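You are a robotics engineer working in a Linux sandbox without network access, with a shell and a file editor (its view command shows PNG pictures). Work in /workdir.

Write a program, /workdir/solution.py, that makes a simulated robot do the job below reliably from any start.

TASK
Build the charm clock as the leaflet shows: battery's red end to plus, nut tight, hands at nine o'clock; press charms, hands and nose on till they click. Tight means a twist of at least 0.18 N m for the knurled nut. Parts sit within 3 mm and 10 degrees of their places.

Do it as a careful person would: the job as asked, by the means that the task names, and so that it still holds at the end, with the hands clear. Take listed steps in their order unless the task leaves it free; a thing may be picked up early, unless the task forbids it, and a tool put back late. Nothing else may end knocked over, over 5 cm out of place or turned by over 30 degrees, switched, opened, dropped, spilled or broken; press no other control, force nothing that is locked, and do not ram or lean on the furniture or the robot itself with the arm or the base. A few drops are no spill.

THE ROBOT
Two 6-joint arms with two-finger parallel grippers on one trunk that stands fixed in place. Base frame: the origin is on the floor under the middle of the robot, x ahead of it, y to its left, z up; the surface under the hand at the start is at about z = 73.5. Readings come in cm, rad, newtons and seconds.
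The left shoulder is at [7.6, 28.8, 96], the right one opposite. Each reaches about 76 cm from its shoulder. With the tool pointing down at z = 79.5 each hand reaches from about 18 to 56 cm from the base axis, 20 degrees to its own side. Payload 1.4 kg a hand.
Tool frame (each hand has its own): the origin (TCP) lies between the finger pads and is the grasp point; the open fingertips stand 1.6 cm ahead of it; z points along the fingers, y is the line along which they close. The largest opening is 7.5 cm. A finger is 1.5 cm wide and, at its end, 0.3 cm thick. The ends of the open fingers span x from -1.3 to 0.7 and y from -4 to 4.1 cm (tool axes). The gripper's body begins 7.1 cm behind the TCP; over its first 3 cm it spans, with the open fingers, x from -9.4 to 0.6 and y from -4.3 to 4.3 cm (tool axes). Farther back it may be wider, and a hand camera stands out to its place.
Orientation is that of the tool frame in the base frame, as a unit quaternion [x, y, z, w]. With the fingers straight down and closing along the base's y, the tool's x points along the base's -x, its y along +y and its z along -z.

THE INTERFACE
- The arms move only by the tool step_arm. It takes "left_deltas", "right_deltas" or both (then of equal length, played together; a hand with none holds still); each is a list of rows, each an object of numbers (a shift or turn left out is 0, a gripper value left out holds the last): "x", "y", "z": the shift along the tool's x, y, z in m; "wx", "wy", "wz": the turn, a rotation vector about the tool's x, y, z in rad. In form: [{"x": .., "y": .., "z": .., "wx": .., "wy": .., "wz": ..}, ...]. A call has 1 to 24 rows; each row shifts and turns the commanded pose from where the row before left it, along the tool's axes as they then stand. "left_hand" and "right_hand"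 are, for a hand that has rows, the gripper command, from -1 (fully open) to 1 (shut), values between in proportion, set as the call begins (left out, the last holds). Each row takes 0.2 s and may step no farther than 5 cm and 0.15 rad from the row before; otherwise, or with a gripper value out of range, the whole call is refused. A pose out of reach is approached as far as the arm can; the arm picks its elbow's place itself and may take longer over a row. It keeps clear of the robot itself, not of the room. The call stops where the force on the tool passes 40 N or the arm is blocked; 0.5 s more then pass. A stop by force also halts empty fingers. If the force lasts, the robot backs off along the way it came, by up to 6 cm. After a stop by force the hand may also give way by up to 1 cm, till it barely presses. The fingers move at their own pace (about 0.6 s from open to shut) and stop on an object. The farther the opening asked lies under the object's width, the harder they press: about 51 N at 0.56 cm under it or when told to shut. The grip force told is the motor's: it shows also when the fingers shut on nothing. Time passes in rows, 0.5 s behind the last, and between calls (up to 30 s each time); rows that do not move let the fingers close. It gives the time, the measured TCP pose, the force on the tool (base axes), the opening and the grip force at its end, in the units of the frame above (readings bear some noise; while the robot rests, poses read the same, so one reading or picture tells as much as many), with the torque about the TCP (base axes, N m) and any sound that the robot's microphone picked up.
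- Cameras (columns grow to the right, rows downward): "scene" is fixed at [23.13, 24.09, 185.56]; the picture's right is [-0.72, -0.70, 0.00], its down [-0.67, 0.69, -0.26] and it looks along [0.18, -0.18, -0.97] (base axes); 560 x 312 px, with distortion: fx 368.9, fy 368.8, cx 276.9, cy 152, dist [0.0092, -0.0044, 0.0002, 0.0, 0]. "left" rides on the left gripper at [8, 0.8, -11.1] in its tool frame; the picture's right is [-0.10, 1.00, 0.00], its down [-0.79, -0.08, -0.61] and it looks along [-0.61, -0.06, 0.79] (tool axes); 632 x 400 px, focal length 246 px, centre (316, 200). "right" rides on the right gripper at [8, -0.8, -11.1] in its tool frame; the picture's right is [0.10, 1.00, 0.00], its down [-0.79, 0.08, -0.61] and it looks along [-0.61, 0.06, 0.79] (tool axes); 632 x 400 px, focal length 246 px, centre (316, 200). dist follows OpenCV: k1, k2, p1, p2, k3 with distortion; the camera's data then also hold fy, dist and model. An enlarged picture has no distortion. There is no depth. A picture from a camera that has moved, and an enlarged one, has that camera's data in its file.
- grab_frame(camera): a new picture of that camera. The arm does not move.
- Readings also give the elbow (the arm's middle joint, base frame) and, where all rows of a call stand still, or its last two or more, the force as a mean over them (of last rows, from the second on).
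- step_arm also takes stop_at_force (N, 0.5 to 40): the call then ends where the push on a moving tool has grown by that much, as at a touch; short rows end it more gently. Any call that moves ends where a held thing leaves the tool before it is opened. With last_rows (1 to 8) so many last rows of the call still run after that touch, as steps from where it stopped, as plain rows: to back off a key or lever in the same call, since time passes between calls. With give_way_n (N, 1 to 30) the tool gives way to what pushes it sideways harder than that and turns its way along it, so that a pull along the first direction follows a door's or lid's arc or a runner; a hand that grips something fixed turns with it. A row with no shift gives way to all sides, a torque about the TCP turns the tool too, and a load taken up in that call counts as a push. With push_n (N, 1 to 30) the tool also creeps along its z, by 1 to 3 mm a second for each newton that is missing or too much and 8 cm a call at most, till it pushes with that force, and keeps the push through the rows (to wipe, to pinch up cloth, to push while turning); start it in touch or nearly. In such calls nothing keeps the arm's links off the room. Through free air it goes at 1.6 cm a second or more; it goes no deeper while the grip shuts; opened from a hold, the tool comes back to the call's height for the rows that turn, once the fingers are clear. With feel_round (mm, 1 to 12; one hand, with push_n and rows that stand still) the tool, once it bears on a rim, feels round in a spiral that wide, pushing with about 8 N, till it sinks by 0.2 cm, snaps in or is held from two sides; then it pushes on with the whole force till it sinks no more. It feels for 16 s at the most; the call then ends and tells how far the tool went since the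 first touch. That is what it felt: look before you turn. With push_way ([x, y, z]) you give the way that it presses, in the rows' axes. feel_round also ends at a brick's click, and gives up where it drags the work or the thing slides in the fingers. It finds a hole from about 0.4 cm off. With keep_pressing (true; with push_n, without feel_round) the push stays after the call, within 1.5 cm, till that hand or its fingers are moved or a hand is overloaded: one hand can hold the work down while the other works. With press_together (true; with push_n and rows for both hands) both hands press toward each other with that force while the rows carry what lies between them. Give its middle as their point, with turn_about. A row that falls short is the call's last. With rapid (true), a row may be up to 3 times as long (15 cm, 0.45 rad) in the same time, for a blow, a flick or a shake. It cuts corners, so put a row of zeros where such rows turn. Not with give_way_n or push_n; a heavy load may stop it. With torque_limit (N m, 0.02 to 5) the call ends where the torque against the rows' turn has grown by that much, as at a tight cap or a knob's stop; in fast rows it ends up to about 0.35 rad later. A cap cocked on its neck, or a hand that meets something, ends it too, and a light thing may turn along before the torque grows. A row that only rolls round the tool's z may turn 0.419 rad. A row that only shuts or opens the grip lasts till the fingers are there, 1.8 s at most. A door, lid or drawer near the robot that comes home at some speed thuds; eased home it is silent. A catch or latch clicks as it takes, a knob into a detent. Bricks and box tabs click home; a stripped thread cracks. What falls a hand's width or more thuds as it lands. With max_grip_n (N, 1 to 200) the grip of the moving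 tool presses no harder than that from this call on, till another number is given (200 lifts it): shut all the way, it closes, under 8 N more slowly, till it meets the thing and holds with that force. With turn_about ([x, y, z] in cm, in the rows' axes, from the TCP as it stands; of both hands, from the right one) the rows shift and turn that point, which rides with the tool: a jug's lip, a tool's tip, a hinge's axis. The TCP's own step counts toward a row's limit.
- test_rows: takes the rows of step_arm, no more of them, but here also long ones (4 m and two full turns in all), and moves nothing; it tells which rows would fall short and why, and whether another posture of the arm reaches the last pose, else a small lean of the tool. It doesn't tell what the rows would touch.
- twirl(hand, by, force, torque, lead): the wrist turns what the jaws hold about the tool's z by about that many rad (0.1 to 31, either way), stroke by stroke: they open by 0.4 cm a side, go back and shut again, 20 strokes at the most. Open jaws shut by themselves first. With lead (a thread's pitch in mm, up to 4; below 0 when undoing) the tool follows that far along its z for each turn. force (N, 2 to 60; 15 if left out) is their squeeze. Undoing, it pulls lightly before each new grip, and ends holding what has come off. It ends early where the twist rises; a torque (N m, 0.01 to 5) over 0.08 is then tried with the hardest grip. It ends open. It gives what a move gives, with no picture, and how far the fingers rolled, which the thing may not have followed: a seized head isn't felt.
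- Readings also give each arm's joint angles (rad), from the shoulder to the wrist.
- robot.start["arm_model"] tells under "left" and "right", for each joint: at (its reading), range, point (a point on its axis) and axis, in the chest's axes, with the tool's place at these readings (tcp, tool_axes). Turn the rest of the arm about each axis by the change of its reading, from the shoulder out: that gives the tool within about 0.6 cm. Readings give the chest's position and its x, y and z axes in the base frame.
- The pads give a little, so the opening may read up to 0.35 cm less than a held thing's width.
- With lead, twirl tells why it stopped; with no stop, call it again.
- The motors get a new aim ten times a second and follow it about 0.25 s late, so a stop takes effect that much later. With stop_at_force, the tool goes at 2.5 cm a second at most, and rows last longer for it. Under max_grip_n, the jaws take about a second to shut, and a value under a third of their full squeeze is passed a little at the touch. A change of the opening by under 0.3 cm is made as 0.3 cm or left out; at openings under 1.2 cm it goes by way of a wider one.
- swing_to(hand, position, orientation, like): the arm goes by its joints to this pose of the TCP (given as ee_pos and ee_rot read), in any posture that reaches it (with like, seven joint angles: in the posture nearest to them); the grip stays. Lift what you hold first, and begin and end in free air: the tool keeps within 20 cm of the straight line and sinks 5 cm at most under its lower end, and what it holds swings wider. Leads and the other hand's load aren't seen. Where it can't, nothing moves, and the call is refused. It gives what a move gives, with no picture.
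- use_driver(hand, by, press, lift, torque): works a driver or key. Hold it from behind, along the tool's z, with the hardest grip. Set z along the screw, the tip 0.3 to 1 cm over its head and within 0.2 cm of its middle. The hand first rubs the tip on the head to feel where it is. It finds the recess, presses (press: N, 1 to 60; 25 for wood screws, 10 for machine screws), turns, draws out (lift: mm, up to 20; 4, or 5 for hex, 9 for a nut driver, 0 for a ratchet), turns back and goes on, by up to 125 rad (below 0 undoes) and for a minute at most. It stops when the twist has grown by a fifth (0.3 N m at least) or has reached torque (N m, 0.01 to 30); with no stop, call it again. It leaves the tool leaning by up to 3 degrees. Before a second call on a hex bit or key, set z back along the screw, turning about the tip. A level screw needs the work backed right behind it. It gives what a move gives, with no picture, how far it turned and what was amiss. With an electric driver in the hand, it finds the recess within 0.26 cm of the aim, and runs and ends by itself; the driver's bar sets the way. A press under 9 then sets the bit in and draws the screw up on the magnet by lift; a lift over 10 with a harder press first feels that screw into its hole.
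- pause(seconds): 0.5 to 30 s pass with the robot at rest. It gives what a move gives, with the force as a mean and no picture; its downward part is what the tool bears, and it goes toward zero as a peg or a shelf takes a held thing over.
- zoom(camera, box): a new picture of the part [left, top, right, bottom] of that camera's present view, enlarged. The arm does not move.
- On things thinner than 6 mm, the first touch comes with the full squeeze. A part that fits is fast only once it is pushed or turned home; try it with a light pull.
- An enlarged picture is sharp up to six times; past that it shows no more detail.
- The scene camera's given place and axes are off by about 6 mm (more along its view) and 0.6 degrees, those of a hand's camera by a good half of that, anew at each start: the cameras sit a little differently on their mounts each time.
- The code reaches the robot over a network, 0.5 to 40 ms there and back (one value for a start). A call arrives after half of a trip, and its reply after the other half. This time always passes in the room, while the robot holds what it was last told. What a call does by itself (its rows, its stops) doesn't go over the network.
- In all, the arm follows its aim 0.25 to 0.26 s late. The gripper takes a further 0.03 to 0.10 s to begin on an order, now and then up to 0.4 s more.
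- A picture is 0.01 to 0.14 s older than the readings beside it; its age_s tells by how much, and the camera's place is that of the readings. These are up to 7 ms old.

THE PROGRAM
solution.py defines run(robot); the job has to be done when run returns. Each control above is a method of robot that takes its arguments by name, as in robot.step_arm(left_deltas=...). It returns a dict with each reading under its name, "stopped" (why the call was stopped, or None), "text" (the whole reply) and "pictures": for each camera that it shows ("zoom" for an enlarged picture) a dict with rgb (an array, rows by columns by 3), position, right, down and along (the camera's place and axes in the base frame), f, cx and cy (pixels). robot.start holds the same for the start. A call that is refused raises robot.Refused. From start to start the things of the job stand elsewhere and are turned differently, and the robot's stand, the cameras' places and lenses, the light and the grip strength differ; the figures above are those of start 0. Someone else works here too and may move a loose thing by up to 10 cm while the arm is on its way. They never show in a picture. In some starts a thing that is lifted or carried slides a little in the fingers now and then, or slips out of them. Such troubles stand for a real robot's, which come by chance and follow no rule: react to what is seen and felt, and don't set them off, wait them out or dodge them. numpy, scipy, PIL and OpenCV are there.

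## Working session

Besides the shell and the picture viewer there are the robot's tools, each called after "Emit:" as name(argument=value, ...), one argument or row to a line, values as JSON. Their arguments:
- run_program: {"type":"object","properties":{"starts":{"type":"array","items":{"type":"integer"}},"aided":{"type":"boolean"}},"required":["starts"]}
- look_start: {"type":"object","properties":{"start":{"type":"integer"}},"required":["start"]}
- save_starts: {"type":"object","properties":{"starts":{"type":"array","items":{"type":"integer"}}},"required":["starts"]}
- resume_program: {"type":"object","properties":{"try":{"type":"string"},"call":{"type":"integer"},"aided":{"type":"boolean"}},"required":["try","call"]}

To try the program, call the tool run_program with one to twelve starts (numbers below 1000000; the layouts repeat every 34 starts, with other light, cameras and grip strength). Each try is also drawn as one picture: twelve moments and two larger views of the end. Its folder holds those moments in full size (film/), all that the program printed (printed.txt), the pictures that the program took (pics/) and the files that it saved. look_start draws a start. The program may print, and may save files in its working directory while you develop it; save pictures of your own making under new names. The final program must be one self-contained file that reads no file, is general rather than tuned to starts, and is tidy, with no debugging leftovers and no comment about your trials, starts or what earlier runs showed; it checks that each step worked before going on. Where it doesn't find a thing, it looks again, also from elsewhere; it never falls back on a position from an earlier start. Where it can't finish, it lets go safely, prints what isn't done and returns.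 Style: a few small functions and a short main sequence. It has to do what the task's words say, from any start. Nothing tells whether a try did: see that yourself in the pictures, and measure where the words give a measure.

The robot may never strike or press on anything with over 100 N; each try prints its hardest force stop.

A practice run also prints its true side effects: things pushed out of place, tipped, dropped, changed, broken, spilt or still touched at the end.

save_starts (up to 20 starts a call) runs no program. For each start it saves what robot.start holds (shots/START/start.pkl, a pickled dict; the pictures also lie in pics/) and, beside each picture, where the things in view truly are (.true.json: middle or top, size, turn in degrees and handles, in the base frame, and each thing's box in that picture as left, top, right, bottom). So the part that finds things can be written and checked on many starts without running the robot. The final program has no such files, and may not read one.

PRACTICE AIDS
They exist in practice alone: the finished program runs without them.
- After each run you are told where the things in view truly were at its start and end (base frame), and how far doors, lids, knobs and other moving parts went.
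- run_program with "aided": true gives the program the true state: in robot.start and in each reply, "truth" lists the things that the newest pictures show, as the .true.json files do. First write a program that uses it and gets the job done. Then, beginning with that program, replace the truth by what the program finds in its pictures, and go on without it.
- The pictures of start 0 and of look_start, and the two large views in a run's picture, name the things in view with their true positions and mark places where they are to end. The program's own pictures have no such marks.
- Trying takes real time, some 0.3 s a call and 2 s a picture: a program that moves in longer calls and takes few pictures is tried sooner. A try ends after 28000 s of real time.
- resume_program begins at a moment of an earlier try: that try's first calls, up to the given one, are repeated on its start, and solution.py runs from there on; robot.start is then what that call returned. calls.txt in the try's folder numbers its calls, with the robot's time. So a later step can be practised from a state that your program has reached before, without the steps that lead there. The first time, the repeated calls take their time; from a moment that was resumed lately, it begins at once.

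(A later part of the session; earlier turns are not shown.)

```bash
cd /workdir; cat src/d_arm.py src/e_calibrate.py
```

```text
# ---------------------------------------------------------------- the arms

SHOULDERS = {'left': shift(6, 30, 96), 'right': shift(6, -30, 96)}
UPPER_ARM, FOREARM, FOREARM_BEND, WRIST = 26.4, np.hypot(24.5, 6), np.arctan2(6, 24.5), 7.4
FLANGE = turn(1, np.pi) @ shift(4.4, 0, 16.63)
LOWEST = np.array([-2.0, -1.5, FOREARM_BEND + 0.15, -1.5, -1.45, -2.0])
HIGHEST = np.array([2.0, 2.0, 2.9, 1.5, 1.45, 2.0])
FRICTION_LAG, LOADED_LAG = np.array([7, 4, 6, 6, 6.5, 6]) / 1000, np.array([0, 9, 0, 0, 0, 0]) / 1000
BACKLASH = np.array([2.7, 0, 0, 0, 1, 0.5]) / 1000
STIFFNESS = np.array([80, 80, 80, 10, 10, 10]) * 100
WIDE_OPEN, FINGERTIP, PAD = 7.5, 1.6, np.array([-0.05, 0, 1.25])
HOVER, CRUISE = 4.0, TABLE + 11


def forward(shoulder, joints):
    """The tool's pose(s) for six joint angles."""
    q = np.moveaxis(joints, -1, 0)
    return (shoulder @ turn(2, q[0]) @ shift(2) @ turn(1, q[1]) @ shift(z=UPPER_ARM) @ turn(1, q[2])
            @ shift(-6, 0, 24.5) @ turn(1, q[3]) @ shift(z=WRIST) @ turn(1, -np.pi) @ turn(0, q[4]) @ turn(2, q[5]) @ FLANGE)


def inverse(shoulder, pose, least_bend=0.0):
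    """The joint angles for the tool's pose(s). Where that is too far, the arm stretches toward it."""
    wrist = inv(shoulder) @ pose @ inv(FLANGE)
    swing = np.arctan2(wrist[..., 1, 3], wrist[..., 0, 3])
    m = turn(2, -swing) @ wrist
    dip = np.pi + np.arctan2(m[..., 0, 2], m[..., 2, 2])
    out, up = m[..., 0, 3] - 2 - WRIST * np.sin(dip), m[..., 2, 3] - WRIST * np.cos(dip)
    cosine = (out ** 2 + up ** 2 - UPPER_ARM ** 2 - FOREARM ** 2) / (2 * UPPER_ARM * FOREARM)
    bend = np.arccos(np.clip(cosine, -1, np.cos(least_bend)))
    lift = np.arctan2(out, up) - np.arctan2(FOREARM * np.sin(bend), UPPER_ARM + FOREARM * np.cos(bend))
    return np.stack([swing, lift, bend + FOREARM_BEND, dip - lift - bend - FOREARM_BEND,
                     np.arcsin(np.clip(-m[..., 1, 2], -1, 1)), np.arctan2(m[..., 1, 0], m[..., 1, 1])], -1)


def pointing(heading, pitch):
    """The tool's turn: fingers down, leaning forward by pitch, the camera looking along heading."""
    return turn(2, heading) @ turn(1, np.pi - np.asarray(pitch))


def hand_points(opening):
    """Points on the fingers, the gripper's body and its camera, in the tool frame."""
    points = [block(7.2, 10.2, -2.2, 2.2, -12.4), block(7.2, 8.7, -2.2, 2.2, -10.2), block(-9.4, 1, -5, 5, -7.1)]
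    for z in (1.6, 1.4, 1.0, 0.5, 0, -1, -2, -3, -4, -5.2):
        back, front, thick = (np.interp(-z, -FINGER[:, 0], column) for column in FINGER.T[1:])
        points += [[(x, side * (opening / 2 + y), z) for x in np.linspace(back, front, 5) for y in (0, thick) for side in (-1, 1)]]
    return np.vstack(points)


def as_rows(poses):
    steps = [untwist(inv(a) @ b) * [0.01, 0.01, 0.01, 1, 1, 1] for a, b in zip(poses, poses[1:])]
    return [dict(zip(('x', 'y', 'z', 'wx', 'wy', 'wz'), map(float, step))) for step in steps]


class Arm:
    """One arm with its camera. Its joints and poses are the true ones: the readings, corrected by the calibration."""

    def __init__(self, robot, side):
        self.robot, self.side, self.shoulder = robot, side, SHOULDERS[side]
        self.offsets, self.sag, self.reading = np.zeros(6), np.zeros(2), None
        self.lag = self.load = np.zeros(6)
        self.clicked = False
        self.note(robot.start)
        data = robot.start['pictures'][side]
        self.given_lens = self.lens = inv(self.pose) @ camera_pose(data)
        self.focal, self.centre, self.size = data['f'], (data['cx'], data['cy']), np.array(data['rgb'].shape[1::-1])

    def note(self, reply):
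        pose = shift(*reply[self.side + '_ee_pos'])
        pose[:3, :3] = Rotation.from_quat(reply[self.side + '_ee_rot']).as_matrix()
        motors = inverse(SHOULDERS[self.side], pose)
        self.reading = motors if self.reading is None else np.clip(self.reading, motors - BACKLASH, motors + BACKLASH)
        self.opening, self.torque, self.reply = reply[self.side + '_width'], reply[self.side + '_wrist_torque'][2], reply
        self.clicked |= any(sound in str(reply.get('heard')) for sound in ('snap', 'click'))

    def errors(self, joints):
        """What the true joint angles have more than the readings."""
        errors = np.zeros_like(joints) + self.offsets
        errors[..., 1] += self.sag[0] * (np.sin(joints[..., 1]) - 0.5)
        errors[..., 3] += self.sag[1] * np.sin(joints[..., 1:4].sum(-1))
        return errors

    @property
    def joints(self):
        return self.reading + self.errors(self.reading)

    @property
    def pose(self):
        return forward(self.shoulder, self.joints)

    def margin(self, poses):
        """How far (rad) the joints stay from their limits at the pose(s); below 0 it is out of reach."""
        joints = inverse(self.shoulder, poses)
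        reading = joints - self.errors(joints)
        return np.minimum(np.minimum(reading, joints) - LOWEST, HIGHEST - reading).min(-1)

    def send(self, rows, opening=None, **options):
        if opening is not None:
            options[self.side + '_hand'] = float(np.clip(1 - 2 * opening / WIDE_OPEN, -1, 1))
        self.note(self.robot.step_arm(**{self.side + '_deltas': rows}, **options))
        if self.reply['stopped'] or 'now the measured' in self.reply['text']:
            self.lag = self.load = np.zeros(6)
        log('step', self, rows=rows, options=options)  # DBG
        return self.reply['stopped']

    def give(self, joints, push):
        """How far the aims must lie past these angles for the soft joints to press the fingers straight down."""
        steps = forward(self.shoulder, joints + 1e-4 * np.eye(6)) - forward(self.shoulder, joints)
        return -push * (steps @ np.r_[PAD, 1])[:, 2] / 1e-4 / STIFFNESS

    def follow(self, path, push=None, stride=4.0, rest=1, least=1, **options):
        """Goes through a list of joint angles. The last aim leads by as much as friction will hold each joint back.

        With push (N, 0 too) the hand expects to bear on something, and presses down with that force.
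        """
        path = np.vstack([self.reading, np.clip(path - self.errors(np.array(path)), LOWEST, HIGHEST)])
        last = path[-1] - path[-2]
        way, far = np.sign(last), abs(last) > 0.015
        friction = FRICTION_LAG + LOADED_LAG * abs(np.sin(path[-1, 1]))
        slack = friction - self.lag * way
        loads = [self.load] + [self.give(joints, push or 0) for joints in path[1:]]
        aims = path + self.lag + loads
        aims[-1] += way * np.where(far, slack, np.maximum(slack, 0.001) * np.clip(abs(last) / 0.002, 0, 1) ** 2)
        rows = []
        for a, b in zip(aims, aims[1:]):
            poses = forward(self.shoulder, np.linspace(a, b, 9))
            length = sum(max(norm(six[:3]) / stride, norm(six[3:]) / 0.12) for six in map(untwist, inv(poses[:-1]) @ poses[1:]))
            rows += as_rows(forward(self.shoulder, np.linspace(a, b, max(int(length) + 1, least) + 1)))
        rows += [{'x': 0}] * rest
        for first in range(0, len(rows), 24):
            if self.send(rows[first:first + 24], **options):
                return self.reply['stopped']
        self.load, self.lag = loads[-1], aims[-1] - loads[-1] - self.reading
        if push is None:
            self.lag = np.where(far, friction * way, np.clip(self.lag, -2.5 * friction, 2.5 * friction))
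        return None

    def press(self, push):
        """Presses down with a force from where the hand is."""
        self.follow([self.joints], push, stride=0.8, rest=2)

    def line(self, pose):
        """Joint angles along the straight way from here to a pose."""
        start = self.pose
        way = untwist(inv(start) @ pose)
        count = int(max(norm(way[:3]) / 2, norm(way[3:]) / 0.1)) + 1
        return [inverse(self.shoulder, start @ twist(way * (k + 1) / count), 0.2) for k in range(count)]

    def go(self, path, **options):
        if path and self.follow(path, **options):
            raise Trouble(f'the {self.side} arm met something: {self.reply["stopped"]}')

    def move(self, pose, **options):
        self.go(self.line(pose), **options)

    def lift(self, height=HOVER):
        self.move(shift(z=height) @ self.pose, least=2, rest=2)

    def come_down(self, pose, **options):
        """Goes to a pose from just above it, so that friction holds the joints back in a known way."""
        self.move(shift(z=1.0) @ pose, least=3, **options)
        self.move(pose, least=4, rest=3)

    def miss(self, pose):
        """How far the finger pads are from where they would be at that pose."""
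        return (self.pose - pose)[:3] @ np.r_[PAD, 1]

    def raised(self, joints, height):
        """The posture nearest to this one in which no part of the hand is below that height."""
        for _ in range(4):
            pose = forward(self.shoulder, joints)
            missing = height - carry(pose, hand_points(WIDE_OPEN))[:, 2].min()
            if missing > 0.05:
                joints = inverse(self.shoulder, shift(z=missing) @ pose, 0.35)
                joints = np.clip(joints - self.offsets, LOWEST, HIGHEST) + self.offsets
        return joints

    def travel(self, pose, **options):
        """Goes up, across above everything on the table, and down to a pose."""
        heights = np.linspace(TABLE, CRUISE, 4)[1:]
        start, goal = self.joints, inverse(self.shoulder, pose, 0.3)
        up, down = ([self.raised(joints, height) for height in heights] for joints in (start, goal))
        across = [self.raised(joints, CRUISE) for joints in np.linspace(up[-1], down[-1], 6)[1:-1]]
        path = [start] + up + across + down[::-1] + [goal]
        self.go([b for a, b in zip(path, path[1:]) if norm(a - b) > 1e-3], rest=2, **options)

    def park(self):
        outward = np.sign(self.shoulder[1, 3])
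        pose = shift(20, 52 * outward, 98) @ pointing(outward, 0)
        if apart(self.pose, pose) > 3:
            self.travel(pose)

    def grip(self, opening, **options):
        self.send([{'x': 0}] * 3, opening, **options)

    def shut(self):
        """Shuts the fingers gently, so that nothing is flicked away, and then squeezes."""
        self.grip(0, max_grip_n=6)
        self.grip(0, max_grip_n=200)

    def wait(self):
        self.send([{'x': 0}] * 4)

    def look(self, points=None, box=None):
        """A picture, enlarged to take in these points or that box."""
        camera = self.pose @ self.lens
        if points is not None:
            pixels = Picture(np.zeros((8, 8, 3)), self.focal, self.centre, camera).project(points)
            box = np.clip([pixels.min(0), pixels.max(0)], 0, self.size).ravel()
        if box is None:
            data = self.robot.grab_frame(camera=self.side)['pictures'][self.side]
        else:
            half = self.size / 2 * np.clip(np.max(np.subtract(box[2:], box[:2]) / self.size), 1 / 5, 0.99)
            middle = np.clip(np.add(box[2:], box[:2]) / 2, half, self.size - half)
            data = self.robot.zoom(camera=self.side, box=[*map(float, middle - half), *map(float, middle + half)])['pictures']['zoom']
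        log('pic', self, data=data)  # DBG
        return Picture(data['rgb'], data['f'], (data['cx'], data['cy']), camera, moved(finger_model(self.opening), self.pose))


# ---------------------------------------------------------------- calibration

def viewpoints(arm, place, count):
    """Well spread poses from which the hand camera sees a place clear of the fingers."""
    outward = np.arctan2(*(place - arm.shoulder[:3, 3])[1::-1])
    grid = np.meshgrid(outward + np.linspace(-1.5, 1.5, 11), np.linspace(-0.3, 0.6, 7), (-0.25, 0, 0.25), (24, 29))
    heading, pitch, roll, distance = (axis.ravel() for axis in grid)
    poses = pointing(heading, pitch) @ turn(0, roll)
    sight = carry(arm.lens, distance[:, None] * [0, -0.3, 0.95])
    poses[:, :3, 3] = place - (poses[:, :3, :3] @ sight[..., None])[..., 0]
    hand = carry(poses, hand_points(WIDE_OPEN))
    poses = poses[(arm.margin(poses) > 0.08) & (hand[..., 2].min(1) > CRUISE + 1) & (hand[..., 0].min(1) > 20)]
    joints, chosen = inverse(arm.shoulder, poses) * [1, 1, 1, 1.5, 1.5, 0.7], [arm.joints]
    for _ in range(min(count, len(poses))):
        index = norm(joints[:, None] - chosen, axis=2).min(1).argmax() if len(chosen) > 1 else norm(joints - joints.mean(0), axis=1).argmin()
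        chosen.append(joints[index])
        yield poses[index]


def around(thing, margin):
    """Points that enclose a thing with a margin."""
    points = points_of(thing.model)
    low, high = points.min(0), points.max(0)
    return carry(thing.pose, prism(oval(*(high - low)[:2] / 2 + margin, *(high + low)[:2] / 2), low[2], high[2]))


def find_large(picture, name, yaws=None):
    """The base or the dial in a picture whose camera pose may be some degrees off."""
    even, mat, view = against_mat(picture)
    fits = [identify(picture, even, view, name, place, 5, (3, 3, 3, 0.1, 0.1, 0.2), 1.2, yaws)
            for place, area, _ in blobs(picture, even, mat, view) if 120 < area < 900]
    log_text('large', name, [round(thing.share, 2) for thing in fits])  # DBG
    return max((thing for thing in fits if thing.share > 0.72), key=lambda thing: thing.score, default=None)


# What is calibrated, as usual value and spread: joint offsets, sag, the shoulder's mount, the camera's mount.
USUAL = np.r_[np.zeros(6), 0.009, 0.01, 0, 0, -0.5, 0, -0.01, np.zeros(6)]
SPREAD = np.r_[0.01, 0.015, 0.015, 0.07, 0.04, 0.04, 0.005, 0.005, 3, 3, 0.6, 0.008, 0.008, [0.3] * 3, [0.006] * 3]


def adjust(arm, sightings, base, first):
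    """Fits an arm's errors to its sightings of the base and of its own fingers. The first arm also places the base."""
    readings, bases, fingers = map(np.array, zip(*sightings))
    start, ahead = base.pose, np.array([0, 0.7, 1.3, 1.14, 0, 0])

    def misfit(values):
        own = USUAL + SPREAD * values[3:]
        arm.offsets, arm.sag, arm.lens = own[:6], own[6:8], twist(own[13:]) @ arm.given_lens
        arm.shoulder = SHOULDERS[arm.side] @ twist(np.r_[own[8:13], 0])
        base.pose = flat(*start[:2, 3] + values[:2] * first, TABLE, yaw_of(start) + values[2] * first)
        seen = inv(base.pose) @ forward(arm.shoulder, readings + arm.errors(readings)) @ arm.lens @ bases
        return np.r_[np.ravel(untwist(seen) / [0.07, 0.07, 0.06, 0.003, 0.003, 0.003]),
                     np.ravel(untwist(arm.lens @ fingers) / [0.08, 0.04, 0.08, 0.02, 0.02, 0.01]),
                     (forward(arm.shoulder, ahead + arm.errors(ahead)) - forward(SHOULDERS[arm.side], ahead))[:2, 3] / 0.8,
                     values[:3] / 10, values[3:]]

    fit = least_squares(misfit, np.zeros(3 + len(USUAL)))
    fit = least_squares(misfit, fit.x, loss='soft_l1', f_scale=2)
    misfit(fit.x)
    log_text('cal', len(sightings), np.sqrt(np.mean(fit.fun[:-24] ** 2)), base.pose[:2, 3], np.degrees(arm.offsets), fit.x[9:])  # DBG


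def calibrate(arm, base, first):
    """Calibrates an arm from several views of the base."""
    sightings = []
    for pose in viewpoints(arm, base.pose[:3, 3], 14):
        arm.travel(pose)
        arm.grip(WIDE_OPEN)
        tag('cal')  # DBG
        picture = arm.look(np.vstack([around(base, 1.5 if len(sightings) > 1 else 5), carry(arm.pose, block(0, 0, -4.5, 4.5, -1, 2))]))
        if len(sightings) > 1:
            seen = Thing('base', *refine(picture, base.model, base.pose, (1, 1, 1, 0.04, 0.04, 0.04), 1.2))
        else:
            seen = find_large(picture, 'base', yaw_of(base.pose) + np.array([-0.1, 0, 0.1]))
        fingers, share = refine(picture, finger_model(arm.opening), arm.pose, [0.3] * 3 + [0.006] * 3, 0.6, before=[])
        log_text('seen', seen and seen.share, share)  # DBG
        if seen and seen.share > 0.68 and share > 0.4:
            sightings.append((arm.reading, *inv(picture.camera) @ [seen.pose, fingers]))
            adjust(arm, sightings, base, first)
        if len(sightings) == 8:
            break
    if len(sightings) < 4:
        raise Trouble(f'the {arm.side} arm could not be calibrated')
```

```bash
cd /workdir; cat src/f_bench.py src/g_plan.py
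```

```text
# ---------------------------------------------------------------- what lies where

def lookouts(side):
    """Poses from which an arm's camera covers its half of the table, from ever more sides."""
    for y, heading in ((22, 0), (6, -0.5), (38, 0.5)):
        for x, z, pitch in ((42, 97, 0), (29, 98, -0.25), (52, 95, 0.3)):
            yield shift(x, y * side, z) @ pointing(heading * side, pitch)


class Bench:
    """The two arms, and what is known of the things on the table."""

    def __init__(self, robot):
        self.arms = [Arm(robot, 'left'), Arm(robot, 'right')]
        self.base, self.load, self.loose, self.fitted = None, None, [], []

    def use(self, arm):
        for other in self.arms:
            if other is not arm:
                other.park()

    def set_up(self):
        """Finds the base, calibrates both arms on it and looks the table over."""
        for arm, side in zip(self.arms, (1, -1)):
            self.use(arm)
            self.base = self.base or self.find_base(arm)
            calibrate(arm, self.base, side == 1)
            for pose in list(lookouts(side))[:3]:
                self.scan(arm, pose, [name for name in KINDS if name != 'base'])

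    def find_base(self, arm):
        for pose in lookouts(1):
            arm.travel(pose)
            tag('find')  # DBG
            base = find_large(arm.look(), 'base')
            if base:
                return base
        raise Trouble('the base is not to be seen')

    def scan(self, arm, pose, names):
        self.use(arm)
        arm.travel(pose, opening=WIDE_OPEN)
        tag('tile')  # DBG
        if 'dial' in names and not self.known('dial'):
            self.loose += filter(None, [find_large(arm.look(), 'dial')])
        width, height = arm.size / 2
        for left in (0, width / 2, width):
            self.notice(arm.look(box=[left, 0, left + width, height]), set(names) - {'dial'})

    def notice(self, picture, names):
        for thing in spot(picture, sorted(names)):
            rivals = [other for other in self.loose if thing.overlaps(other)]
            if all(thing.score > other.score for other in rivals):
                self.loose = [other for other in self.loose if other not in rivals] + [thing]

    def look_around(self, arm, place, name):
        """Looks for a thing that is not where it was: at once from here, then from above that place."""
        self.notice(arm.look(), [name])
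        for pose in list(viewpoints(arm, np.r_[place[:2], TABLE], 2)):
            arm.travel(pose, opening=WIDE_OPEN)
            tag('around')  # DBG
            if name == 'dial':
                self.loose += filter(None, [None if self.known(name) else find_large(arm.look(), name)])
            else:
                self.notice(arm.look(place + prism(oval(13), 0)), [name])

    def look_on_clock(self, arm, name):
        """Looks for a thing that may have fallen on the clock."""
        place = next(step.place for step in STEPS if step.name == name)
        level = DIAL_SEAT + DIAL_FACE if self.fitted[1:] else BASE_TOP
        places = np.vstack([prism(oval(7.5, count=9), level), [[0, 0, max(level, DIAL_SEAT)], place[:3, 3]]])
        for pose in list(viewpoints(arm, self.base.pose[:3, 3], 3)):
            arm.travel(pose, opening=WIDE_OPEN)
            self.locate(arm, reach=1.2)
            tag('onclock')  # DBG
            picture, clock = arm.look(around(self.base, 4)), moved(self.clock(), self.base.pose)
            even, _, view = against_mat(picture)
            even = erased(picture, even, clock)
            fits = [identify(picture, even, view, name, place, 3.5, LEANING, 0.3, behind=clock) for place in carry(self.base.pose, places)]
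            fitted = [Thing(thing.name, self.base.pose @ thing.pose) for thing in self.fitted if thing.name == name]
            best = max(fits, key=lambda fit: fit.score * (not any(map(fit.overlaps, fitted + self.known(name)))))
            log_text('on clock', name, best.share, best.likeness, (inv(self.base.pose) @ best.pose)[:3, 3], np.degrees(lean_of(best.pose)))  # DBG
            if best.share > 0.55 and best.score > 0.8:
                return self.loose.append(best)

    def known(self, name):
        return sorted((thing for thing in self.loose if thing.name == name), key=lambda thing: -thing.score)

    def find(self, name):
        """The loose things of a name. If none is known, the arms search the table."""
        for poses in zip(lookouts(1), lookouts(-1)):
            for arm, pose in zip(self.arms[::-1], poses[::-1]):
                if not self.known(name) and arm.margin(pose) > 0:
                    self.scan(arm, pose, [name])
        if not self.known(name):
            raise Trouble(f'no {name} is to be seen')
        return self.known(name)

    def bears(self, thing):
        """Whether a loose thing lies on the clock."""
        return thing.pose[2, 3] > TABLE + 0.7 and apart(thing.pose, self.base.pose) < 11 + thing.radius

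    def confirm(self, arm, thing):
        """Looks at a loose thing from close by and corrects its pose. Tells whether it is still there."""
        tag('hover')  # DBG
        picture, clock = arm.look(around(thing, 2)), moved(self.clock(), self.base.pose)
        even, _, view = against_mat(picture)
        place, reach = np.r_[thing.middle[:2], TABLE], 0.6 if thing.name == 'dial' else 0.25
        if self.bears(thing):
            place[2] = thing.pose[2, 3]
            seen = identify(picture, erased(picture, even, clock), view, thing.name, place, 2, LEANING, 2 * reach, behind=clock)
        else:
            seen = identify(picture, even, view, thing.name, place, 2, LYING, reach)
        log_text('hover', thing.name, seen.share, seen.likeness, (seen.middle - thing.middle), np.degrees(wrap(yaw_of(seen.pose) - yaw_of(thing.pose))), 'z', seen.pose[2, 3] - TABLE)  # DBG
        if seen.share < 0.45 or seen.score < 0.75:
            return False
        thing.pose = min(seen.turns(), key=lambda pose: norm(pose[:3, :3] - thing.pose[:3, :3]))
        return True

    def clock(self):
        """A model of the clock as far as it is built. What may sit a little off its place is not traced."""
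        names = [thing.name for thing in self.fitted]
        layers = [] if 'dial' in names else list(self.base.model)
        for thing in self.fitted[names.index('dial') if 'dial' in names else 0:]:
            layers += [layer._replace(traced=layer.traced and thing.name == 'dial') for layer in thing.layers]
        stacked = [points_of(thing.layers)[:, 2].max() for thing in self.fitted if not thing.pose[:2, 3].any()]
        return layers + (shaft_model(max(stacked)) if stacked else [])

    def locate(self, arm, before=(), reach=0.6):
        """Corrects the clock's pose from where the hand is, as the base may slide. Tells whether it was seen."""
        prior = flat(*self.base.pose[:2, 3], TABLE, yaw_of(self.base.pose))
        for widen in (1, 2.5):
            tag('clock')  # DBG
            picture = arm.look(around(self.base, 1.5))
            pose, share = refine(picture, self.clock(), prior, (0.6, 0.6, 0.25, 0.01, 0.01, 0.06), reach * widen,
                                 before=[*before, *picture.fingers], start=self.base.pose)
            log_text('clock', share, untwist(inv(self.base.pose) @ pose) * [1, 1, 1, 57.3, 57.3, 57.3], 'z', pose[2, 3] - TABLE)  # DBG
            if share > 0.5:
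                self.base.pose = pose
                return True
            arm.wait()
        return False

    def find_clock(self, arm):
        """Looks for the clock from high above, wherever it may have got to."""
        mounted = any(thing.name == 'dial' for thing in self.fitted)
        self.use(arm)
        for pose in list(viewpoints(arm, self.base.pose[:3, 3], 4)):
            arm.travel(pose, opening=WIDE_OPEN)
            if self.locate(arm, reach=1.2):
                return
            seen = find_large(arm.look(), 'dial' if mounted else 'base')
            if seen:
                self.base.pose = flat(*seen.pose[:2, 3], TABLE, yaw_of(seen.pose))
                if self.locate(arm, reach=1.5):
                    return
        raise Trouble('the clock is not to be seen')

    def relief(self, without, additions=()):
        lying = [layer for thing in self.loose if thing is not without for layer in thing.layers]
        return Relief(moved([*self.clock(), *additions], self.base.pose) + lying)


class Relief:
    """A map of how high things stand, the robot's own plate among them."""
    CELL, CORNER, SHAPE = 0.2, np.array([0, -80]), (450, 800)

    def __init__(self, layers):
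        self.heights = np.full(self.SHAPE, TABLE, np.float32)
        pieces = [piece for layer in layers for piece in layer.pieces]
        for piece in sorted(pieces + [block(0, 17, -44, 44, 87)], key=lambda piece: piece[:, 2].max()):
            cv2.fillConvexPoly(self.heights, cv2.convexHull(np.array(self.cells(piece)[::-1]).T.copy()), float(piece[:, 2].max()))
        self.heights = cv2.dilate(self.heights, np.ones((3, 3), np.uint8))

    def cells(self, points):
        cells = np.clip(np.round((points[..., :2] - self.CORNER) / self.CELL), 0, np.subtract(self.SHAPE, 1))
        return tuple(np.moveaxis(cells.astype(np.int32), -1, 0))

    def clearance(self, points):
        """How far the lowest of each set of points stays above what lies beneath it."""
        return (points[..., 2] - self.heights[self.cells(points)]).min(-1)

    def free_spots(self, radius):
        """Places on the mat, within easy reach, that have nothing standing within that radius."""
        room = ndimage.distance_transform_edt(self.heights <= TABLE) * self.CELL
        places = np.array([(x, y, TABLE) for x in range(24, 54, 2) for y in range(-36, 46, 2)])
        rooms, spots = room[self.cells(places)], []
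        for index in np.argsort(-np.minimum(rooms, radius + 3) + 0.01 * norm(places[:, :2] - [32, 5], axis=1)):
            if rooms[index] > radius and all(norm(places[index] - spot) > 7 for spot in spots):
                spots.append(places[index])
        return spots[:12]


# ---------------------------------------------------------------- choosing a hold

# A hold: the tool's pose in the part's frame, the part's width between the jaws, and a cost.
Hold = namedtuple('Hold', 'tool width cost')
# A move: with which arm and hold to take a thing, where to bring it, and whether that is its place on the clock.
Move = namedtuple('Move', 'cost thing arm hold stop final')
DETOUR, HIDDEN = 1.0, 20


def tool_on(grip, pitch):
    """The tool's pose in a part's frame for a grip."""
    tool = pointing(grip.heading, pitch)
    height = grip.tip - carry(tool, hand_points(0))[:, 2].min()
    return shift(*[grip.x, grip.y] - carry(tool, PAD)[:2], height) @ tool


def holds_on(name):
    return [Hold(tool_on(grip, pitch), grip.width, grip.cost + 3 * (pitch - 0.05) ** 2)
            for pitch in np.radians([*range(-30, 50, 6), 51, 54]) for grip in KINDS[name].grips]


def sight_lines(arm, tools):
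    """Points between the camera, as it hovers over each of these poses, and the near side of what lies there."""
    near, camera = carry(tools, [[1.3, -1, 1], [1.3, 1, 1]]), carry(tools, [arm.lens[:3, 3]]) + [0, 0, HOVER]
    return np.concatenate([near + share * (camera - near) for share in np.linspace(0.15, 0.9, 12)], axis=1)


def strain(arm, poses, holds, relief, gap):
    """For each pose of a part and each hold: how awkward that is for an arm; infinite where it cannot be done."""
    tools = np.reshape(poses, (-1, 1, 4, 4)) @ np.array([hold.tool for hold in holds])
    margin = np.minimum(arm.margin(tools), arm.margin(shift(z=HOVER) @ tools))
    result = np.where(margin > 0.03, 5 * np.maximum(0.25 - margin, 0), np.inf)
    for index, hold in enumerate(holds):
        able = np.flatnonzero(result[:, index] < np.inf)
        if len(able):
            tight, roomy = (relief.clearance(carry(tools[able, index], hand_points(hold.width + room))) > 0.1 for room in (gap, gap + 0.8))
            hidden = gap > 0.5 and relief.clearance(sight_lines(arm, tools[able, index])) < 0
            result[able, index] += np.where(tight, 0.5 * ~roomy + HIDDEN * hidden, np.inf)
    return result


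def best_holds(arm, poses, holds, relief, gap):
    """The cheapest holds for a part in any of its equal poses: cost, hold and pose of each."""
    costs = strain(arm, poses, holds, relief, gap) + [hold.cost for hold in holds]
    return [(costs[:, index].min(), holds[index], poses[costs[:, index].argmin()])
            for index in np.argsort(costs.min(0)) if costs[:, index].min() < np.inf]


def route(bench, thing, goal, direct=True):
    """The cheapest next move toward the goal.

    Where no single hold suits both ends, the thing is first set down on a free spot, turned to suit the next hold.
    """
    relief, room, holds = bench.relief(thing), bench.relief(thing, FINISHED), holds_on(thing.name)
    exact = [hold for hold in holds if hold.cost < 3]
    picks = {arm: best_holds(arm, [thing.pose], holds, relief, 1.0) for arm in bench.arms}
    fits = {arm: best_holds(arm, Thing(thing.name, goal).turns(), exact, relief, 0.4) for arm in bench.arms}
    moves = [Move(cost + other, thing, arm, hold, pose, True) for arm in bench.arms for cost, hold, _ in picks[arm]
             for other, same, pose in fits[arm] if direct and same is hold]
    stops = [flat(*spot, yaw) for spot in room.free_spots(thing.radius + 1.5) for yaw in np.radians(np.arange(0, 360, 15))]
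    if stops and min((move.cost for move in moves), default=np.inf) > DETOUR:
        onward = np.full(len(stops), np.inf)
        for arm in bench.arms:
            if fits[arm]:
                costs, chosen, _ = zip(*fits[arm][:20])
                onward = np.minimum(onward, (strain(arm, stops, chosen, room, 1.0) + costs + [hold.cost for hold in chosen]).min(1))
        for arm in bench.arms:
            if picks[arm]:
                costs, chosen, _ = zip(*picks[arm][:30])
                total = 0.5 * (strain(arm, stops, chosen, relief, 1.0) + costs) + onward[:, None] + DETOUR
                total += 0.005 * np.array([[apart(stop, thing.pose)] for stop in stops])
                stop, index = np.unravel_index(total.argmin(), total.shape)
                moves.append(Move(total.min(), thing, arm, chosen[index], stops[stop], False))
    return min(moves, key=lambda move: move.cost, default=Move(np.inf, thing, *[None] * 4))


def hemmed_in(bench, thing):
    """Whether the finished clock would keep both hands from a thing, or hide it from their cameras."""
    relief, holds = bench.relief(thing, FINISHED), holds_on(thing.name)
    return all(cost > HIDDEN for arm in bench.arms for cost, _, _ in best_holds(arm, [thing.pose], holds, relief, 1.8))
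```

```bash
cd /workdir; cat src/h_handle.py src/i_fit.py; cat dev/x13.py dev/dbg.py dev/mk.sh
```

```text
# ---------------------------------------------------------------- picking up and putting down

class Load:
    """A thing between an arm's fingers, with its pose in the tool frame."""

    def __init__(self, arm, thing, grasp):
        self.arm, self.thing, self.grasp = arm, thing, grasp

    @property
    def pose(self):
        return self.arm.pose @ self.grasp

    @property
    def layers(self):
        return moved(self.thing.model, self.pose)

    @property
    def gone(self):
        return self.arm.opening < 0.6

    def tool_at(self, pose, above=0.0):
        return shift(z=above) @ pose @ inv(self.grasp)

    def height(self, pose):
        return self.pose[2, 3] - pose[2, 3]

    def check(self, behind=()):
        """Looks at how the thing sits in the fingers, where it may have turned or slid."""
        if self.gone:
            raise Trouble(f'the {self.thing.name} slipped out')
        tag('held')  # DBG
        prior, model = self.pose, self.thing.model
        picture = self.arm.look(around(Thing(self.thing.name, prior), 0.7))
        fits = [refine(picture, model, prior, (0.3, 0.3, 0.15, 0.015, 0.015, 0.15), 0.4, behind)]
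        if fits[0][1] < 0.55:
            fits += [refine(picture, model, prior @ turn(2, yaw), (0.4, 0.4, 0.25, 0.06, 0.06, 0.2), 0.6, behind) for yaw in (-0.3, 0, 0.3)]
        pose, share = max(fits, key=lambda fit: fit[1] + 0.1 * (fit is fits[0]))
        log_text('held', self.thing.name, [round(fit[1], 2) for fit in fits], untwist(inv(prior) @ pose) * [1, 1, 1, 57.3, 57.3, 57.3], self.arm.opening)  # DBG
        if share > 0.25:
            self.grasp = inv(self.arm.pose) @ pose
        return share > 0.25

    def let_go(self, gap):
        self.arm.grip(min(self.arm.opening + gap, WIDE_OPEN))
        self.arm.lift()

    def put_down(self, stop):
        self.arm.travel(self.tool_at(stop, 1.2))
        self.check()
        self.arm.follow(self.arm.line(self.tool_at(stop, -0.15)), least=4)
        self.thing.pose = flat(*self.pose[:2, 3], TABLE, yaw_of(self.pose))
        log_text('put', self.pose[:3, 3] - stop[:3, 3], self.arm.reply[self.arm.side + '_contact_force'])  # DBG
        self.let_go(1.3)


def take_hold(bench, arm, thing, hold):
    """Brings the open fingers round a thing until a picture shows them well placed, and shuts them.

    Returns None if the thing is not held as planned.
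    """
    opening, aim = min(hold.width + 1.4, WIDE_OPEN), np.zeros(3)
    behind, spread = (moved(bench.clock(), bench.base.pose), LEANING) if bench.bears(thing) else ((), LYING)
    for attempt in range(8):
        arm.come_down(shift(*aim) @ thing.pose @ hold.tool, opening=opening)
        aim -= 0.5 * arm.miss(thing.pose @ hold.tool)
        tag('round')  # DBG
        pose, share = refine(arm.look(around(thing, 0.8)), thing.model, thing.pose, np.divide(spread, 2), 0.4, behind)
        log_text('   round', share, 'by reading', arm.miss(thing.pose @ hold.tool), 'seen', arm.miss(pose @ hold.tool))  # DBG
        if share > 0.35:
            thing.pose = pose
        if norm(arm.miss(thing.pose @ hold.tool) / [0.45, 0.45, 0.15 + 0.015 * attempt]) < 1:
            break
    grasp = inv(arm.pose) @ thing.pose
    load = Load(arm, thing, shift(y=inv(hold.tool)[1, 3] - grasp[1, 3]) @ grasp)
    arm.shut()
    log_text('gripped', arm.opening, hold.width, arm.miss(thing.pose @ hold.tool), arm.reply[arm.side + '_grip_force'])  # DBG
    if load.gone or hold.cost < 3 and abs(arm.opening + 0.1 - hold.width) > 0.45:
        return load.let_go(opening - arm.opening)
    load.check(behind)
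    log_text('   grasp error', (inv(load.grasp) - hold.tool)[:3] @ np.r_[PAD, 1])  # DBG
    return load


def pick_up(bench, move):
    """Takes a thing off the table. Returns None if it has to be looked at again first."""
    thing, arm, hold = move.thing, move.arm, move.hold
    bench.use(arm)
    arm.travel(shift(z=HOVER) @ thing.pose @ hold.tool, opening=min(hold.width + 2, WIDE_OPEN))
    before = thing.pose
    if not bench.confirm(arm, thing):
        bench.loose.remove(thing)
        bench.look_around(arm, before[:3, 3], thing.name)
        return None
    if norm(untwist(inv(before) @ thing.pose) * [1, 1, 1, 0, 0, 5]) > 1.5:
        return None
    bench.load = take_hold(bench, arm, thing, hold)
    if bench.load:
        arm.lift()
    return bench.load


def next_move(bench, things, goal, direct=True):
    move = min((route(bench, thing, goal, direct) for thing in things), key=lambda move: move.cost - move.thing.score)
    if move.cost == np.inf:
        raise Trouble(f'the {move.thing.name} is out of reach')
    log_text('route', move.thing.name, move.thing.pose[:2, 3], move.cost, move.arm.side, 'final' if move.final else move.stop[:2, 3], 'pitch', np.degrees(np.arcsin(-move.hold.tool[2, 0])), 'width', move.hold.width)  # DBG
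    return move


def fetch(bench, step):
    """Takes up a step's part in a hold that suits its place. Returns the load and that place, turned to suit."""
    for _ in range(10):
        move = next_move(bench, bench.find(step.name), bench.base.pose @ step.place)
        load = pick_up(bench, move)
        if load and move.final:
            return load, inv(bench.base.pose) @ move.stop
        if load:
            load.put_down(move.stop)
            bench.load = None
    raise Trouble(f'the {step.name} could not be taken up')


def bring_near(bench, step):
    """Moves the step's parts that would be out of reach behind the finished clock."""
    for _ in range(6):
        things = [thing for thing in bench.known(step.name) if hemmed_in(bench, thing)]
        if not things:
            return
        move = next_move(bench, things, bench.base.pose @ step.place, direct=False)
        load = pick_up(bench, move)
        if load:
            load.put_down(move.stop)
            bench.load = None


def recover(bench):
    """After a mishap: sets down what is still held, or looks for what has slipped, and finds the clock anew."""
    load, bench.load = bench.load, None
    for arm in bench.arms:
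        if arm.pose[2, 3] < CRUISE:
            arm.press(0)
            arm.follow(arm.line(shift(z=CRUISE + 2 - arm.pose[2, 3]) @ arm.pose), least=3)
    if load and load.gone:
        name, place, count = load.thing.name, load.pose[:3, 3], len(bench.known(load.thing.name))
        bench.loose.remove(load.thing)
        bench.look_around(load.arm, place, name)
        if len(bench.known(name)) < count and name != 'dial':
            bench.look_on_clock(load.arm, name)
    elif load:
        relief = bench.relief(load.thing, FINISHED)
        stops = [flat(*spot, yaw_of(load.pose) + yaw) for spot in relief.free_spots(load.thing.radius + 1.5) for yaw in (0, -0.8, 0.8)]
        choices = best_holds(load.arm, stops, [Hold(inv(load.grasp), load.arm.opening, 0)], relief, 1.0)
        load.put_down(choices[0][2] if choices else load.thing.pose)
    if not any(map(bench.bears, bench.known('dial'))):
        bench.find_clock(bench.arms[0])


# ---------------------------------------------------------------- fitting the parts

PRESSES, NUT_PUSH, TIGHT = (8, 16, 22), 7, 0.36


def lower(load, goal, step, bench=None):
    """Lowers a load in short moves, each aimed anew, until it is down or blocked."""
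    arm = load.arm
    arm.move(load.tool_at(goal, step.entry + 0.4), least=4)
    report('near', load, goal)  # DBG
    if step.name != 'dial' and bench: keep = bench.base.pose; bench.locate(arm, load.layers); bench.base.pose = keep  # DBG
    stalls = 0
    for _ in range(16):
        height = load.height(goal)
        arm.follow(arm.line(load.tool_at(goal, max(height - 0.7, step.rest - 0.35))), 0, least=5)
        report('down', load, goal)  # DBG
        stalls = stalls + 1 if load.height(goal) > height - 0.2 else 0
        if load.gone or load.height(goal) < step.rest + 0.1 or stalls == 2:
            return


def press_home(arm):
    """Presses harder and harder until it clicks. Tells whether it did."""
    for push in PRESSES:
        if not arm.clicked:
            arm.press(push)
            log_text('   press', push, arm.reply[arm.side + '_contact_force'], arm.clicked)  # DBG
    return arm.clicked


def seat(bench, load, place, step):
    """Brings a load down on its place and presses it home. Where it does not go in, it is lifted and aimed anew.

    The dial hides the shaft from the camera, so its aim goes round the expected place instead.
    """
    arm, blind, aim = load.arm, step.name == 'dial', np.zeros(2)
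    arm.travel(load.tool_at(bench.base.pose @ place, step.entry + 1.5))
    for attempt in range(9):
        if not blind and not bench.locate(arm, load.layers):
            raise Trouble('the clock has moved')
        load.check(moved(bench.clock(), bench.base.pose))
        arm.clicked = False
        lower(load, shift(*aim) @ bench.base.pose @ place, step, bench)
        arm.press(3)
        report('touch', load, bench.base.pose @ place)  # DBG
        if not blind:
            bench.locate(arm, load.layers)
        miss = (load.pose - bench.base.pose @ place)[:3, 3]
        log_text('   MISS', step.name, arm.side, 'aim', aim * 10, 'miss', miss * 10, 'tool', miss @ (turn(2, yaw_of(arm.pose @ turn(1, np.pi))))[:3, :3] * 10)  # DBG
        tag('in'); arm.look(around(Thing(step.name, load.pose), 0.7))  # DBG
        seated = not load.gone and miss[2] < step.rest + 0.5 and (not step.clicks or press_home(arm))
        arm.press(0)
        if seated:
            return
        aim = oval(0.3, count=7)[3 * attempt % 7] * (attempt > 0) if blind else np.clip(aim - 0.6 * miss[:2], -0.4, 0.4)
        arm.move(load.tool_at(bench.base.pose @ place, max(step.entry, miss[2]) + 1.3), least=3, rest=3)
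    raise Trouble(f'the {step.name} does not go on')


def nut_strokes(bench):
    """The arm with the longest stroke round the shaft, and its tool's poses relative to the nut's seat."""
    axis, choices = bench.base.pose @ shift(z=DIAL_SEAT + MUZZLE_TOP), []
    for arm in bench.arms:
        outward = np.arctan2(*(axis - arm.shoulder)[1::-1, 3])
        for pitch in (0.1, 0.2):
            tools = np.array([tool_on(Grip(heading, 0, 0, 0, 0.3, 0), pitch) for heading in outward + np.arange(2, -2, -0.06)])
            able = arm.margin(shift(*axis[:3, 3]) @ tools) > 0.06
            runs, _ = ndimage.label(able)
            choices.append((arm, tools[able & (runs == np.bincount(runs[able], minlength=1).argmax())]))
    return max(choices, key=lambda choice: len(choice[1]) + 10 * (choice[0].pose[1, 3] < 35))


def screw(arm, tools, slow):
    """Turns the gripped nut through these poses, leaning on it so that the clock stays put.

    Once the twist has grown it goes on in a few short steps. Returns how many of these are left, or None when the nut is tight.
    """
    done = 0
    while done < len(tools) - 1 and arm.opening > 2:
        part = tools[done + 1:done + (2 if slow else 22)]
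        stopped = arm.follow(list(inverse(arm.shoulder, part)), NUT_PUSH, rest=2 if slow else 0, least=3 if slow else 1,
                             **({} if slow else {'torque_limit': 0.12}))
        log_text('screw', slow, arm.torque, (arm.pose @ np.r_[PAD, 1] - tools[0] @ np.r_[PAD, 1])[:3], np.degrees(yaw_of(arm.pose @ turn(1, np.pi))), arm.opening, arm.reply[arm.side + '_contact_force'][2], stopped and stopped[:60])  # DBG
        if slow and arm.torque > TIGHT:
            return None
        slow = 3 if stopped or arm.torque > 0.13 else max(slow - 1, 0)
        done = max(done + 1, norm(tools[:, :3, :3] - arm.pose[:3, :3], axis=(1, 2)).argmin())
    return slow


def tighten(bench):
    """Screws the nut down stroke by stroke until the twist shows that it is tight."""
    arm, tools = nut_strokes(bench)
    bench.use(arm)
    slow = 0
    for stroke in range(24):
        axis = shift(*carry(bench.base.pose, [0, 0, DIAL_SEAT + MUZZLE_TOP]))
        if stroke:
            back = norm(tools[:, :3, :3] - arm.pose[:3, :3], axis=(1, 2)).argmin()
            arm.follow(list(inverse(arm.shoulder, shift(z=1.2) @ axis @ tools[back::-1][::-2][::-1])))
        else:
            arm.travel(shift(z=1.2) @ axis @ tools[0], opening=4.2)
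        if not bench.locate(arm, reach=1.2):
            raise Trouble('the clock has moved')
        axis = shift(*carry(bench.base.pose, [0, 0, DIAL_SEAT + MUZZLE_TOP]))
        for _ in range(3):
            arm.come_down(axis @ tools[0])
            if norm(arm.miss(axis @ tools[0]) / [0.5, 0.5, 0.3]) < 1:
                break
        arm.grip(0)
        if abs(arm.opening - 2.45) < 0.25:
            level = shift(z=(arm.pose - axis @ tools[0])[2, 3])
            log_text('nut grip', arm.opening, (arm.pose - axis @ tools[0])[:3, 3])  # DBG
            arm.press(NUT_PUSH)
            slow = screw(arm, level @ axis @ tools, slow)
            arm.press(0)
        arm.grip(4.2)
        if slow is None:
            return arm.lift()
    raise Trouble('the nut does not get tight')


def fit(bench, step):
    """Does one step of the leaflet."""
    load, place = fetch(bench, step)
    seat(bench, load, place, step)
    bench.load = None
    bench.loose.remove(load.thing)
    bench.fitted.append(Thing(step.name, place))
    load.let_go(0.8)
    bench.locate(load.arm, reach=1.2)
    tag('after'); load.arm.look(around(Thing(step.name, bench.base.pose @ place), 1))  # DBG
    log_text('truth', [(t['centre'], t['foot_top_z'], t['yaw'], t['tilt']) for t in load.arm.robot.last.get('truth', []) if step.name in t['name'] and norm(t['centre'][:2] - (bench.base.pose @ place)[:2, 3]) < 4], (bench.base.pose @ place)[:3, 3], np.degrees(yaw_of(bench.base.pose @ place)))  # DBG


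def persist(bench, action, *arguments):
    """Does something, and after a mishap sorts things out and tries again."""
    for attempt in range(4):
        try:
            return action(bench, *arguments)
        except Trouble as trouble:
            log_text('TROUBLE', trouble)  # DBG
            if attempt == 3:
                raise
            recover(bench)


def main(bench,extra):
    if extra is None:
        bench.set_up(); snap(bench,'setup',todo=0)
        log_text('LOOSE',sorted(t.name for t in bench.loose))
        for step in STEPS[2:]: persist(bench,bring_near,step)
        snap(bench,'near',todo=0)
    first=0 if extra is None else extra.get('todo',0)
    for i in range(first,len(STEPS)):
        step=STEPS[i]
        log_text('STEP',i,step.name)
        persist(bench,fit,step)
        if step.name=='nut': persist(bench,tighten)
        snap(bench,step.name,todo=i+1)
    for arm in bench.arms: arm.park()
    log_text('DONE'); print('DONE')
import pickle, sys, time, traceback
TAG = ['']
CALLS = [0]
def tag(t): TAG[0] = t
class Counted:
    def __init__(self, robot): self._r = robot; self.start = robot.start; self.Refused = robot.Refused; self.last = robot.start
    def __getattr__(self, name):
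        f = getattr(self._r, name)
        def call(**kw):
            CALLS[0] += 1
            self.last = f(**kw)
            return self.last
        return call
def log(kind, arm, **kw):
    e = dict(kind=kind, call=CALLS[0], tag=TAG[0], side=arm.side, reading=arm.reading, offsets=arm.offsets, pose=arm.pose, lens=arm.lens, opening=arm.opening, truth=arm.robot.last.get('truth'), **kw)
    if kind == 'pic':
        d = dict(kw['data']); d['rgb'] = cv2.imencode('.png', d['rgb'][..., ::-1])[1]; e['data'] = d
    else:
        e['reply'] = {k: v for k, v in arm.reply.items() if k != 'pictures'}
        extra = [l for l in arm.reply['text'].split('\n') if not l.startswith(('time', 'left_', 'right_', 'chest', 'stops so far', 'heard')) and 'joints allow' not in l]
        if any(l.strip() for l in extra): log_text('   >>', ' | '.join(l for l in extra if l.strip())[:400])
    with open('log.pkl', 'ab') as f: pickle.dump(e, f)
np.set_printoptions(precision=2, suppress=True, linewidth=170)
def log_text(*a):
    with open('text.txt', 'a') as f: print(f'[{CALLS[0]}]', *[round(float(x), 2) if isinstance(x, (float, np.floating)) else x for x in a], file=f)
def report(label, load, goal):
    arm = load.arm; log_text('  ', label, (untwist(inv(goal) @ load.pose) * [10, 10, 10, 57.3, 57.3, 57.3]).round(1), 'F', arm.reply[arm.side + '_contact_force'], arm.reply.get('heard') or '')
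def freeze(x):
    if isinstance(x, Thing): return ('Thing', x.name, x.pose, x.share, x.likeness)
    if isinstance(x, list): return [freeze(y) for y in x]
    return x
def thaw(x):
    if isinstance(x, tuple) and len(x) == 5 and isinstance(x[0], str) and x[0] == 'Thing': return Thing(*x[1:])
    if isinstance(x, list): return [thaw(y) for y in x]
    return x
def snap(bench, label, **extra):
    arms = [{k: ({a: b for a, b in v.items() if a != 'pictures'} if k == 'reply' else v) for k, v in arm.__dict__.items() if k != 'robot'} for arm in bench.arms]
    state = dict(call=CALLS[0], arms=arms, bench={k: freeze(v) for k, v in bench.__dict__.items() if k != 'arms'}, extra={k: freeze(v) for k, v in extra.items()})
    pickle.dump(state, open(f'state_{CALLS[0]}.pkl', 'wb')); log_text('SNAP', label)
def restore(robot, state):
    CALLS[0] = state['call']
    bench = Bench.__new__(Bench); bench.load = None; bench.__dict__.update({k: thaw(v) for k, v in state['bench'].items()}); bench.arms = []
    for d in state['arms']:
        arm = Arm.__new__(Arm); arm.load = np.zeros(6); arm.clicked = False; arm.torque = 0; arm.__dict__.update(d); arm.robot = robot; bench.arms.append(arm)
    for t in bench.fitted:
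        if t.pose[2, 3] > 50: t.pose = [s.place for s in STEPS if s.name == t.name][0]
    return bench, {k: thaw(v) for k, v in state['extra'].items()}
def run(robot):
    robot = Counted(robot)
    try:
        if 'STATE' in globals():
            import base64
            bench, extra = restore(robot, pickle.loads(base64.b64decode(STATE)))
        else:
            bench, extra = Bench(robot), None
        main(bench, extra)
    except Exception:
        log_text(traceback.format_exc()); print(traceback.format_exc().strip().split("\n")[-1][:150])
#!/bin/bash
# mk.sh script [run call]
cd /workdir; cat src/[a-y]_*.py dev/dbg.py "$1" > solution.py
if [ -n "$2" ]; then echo "STATE='$(base64 -w0 runs/$2/state_$3.pkl)'" >> solution.py; fi
python -m py_compile solution.py
```

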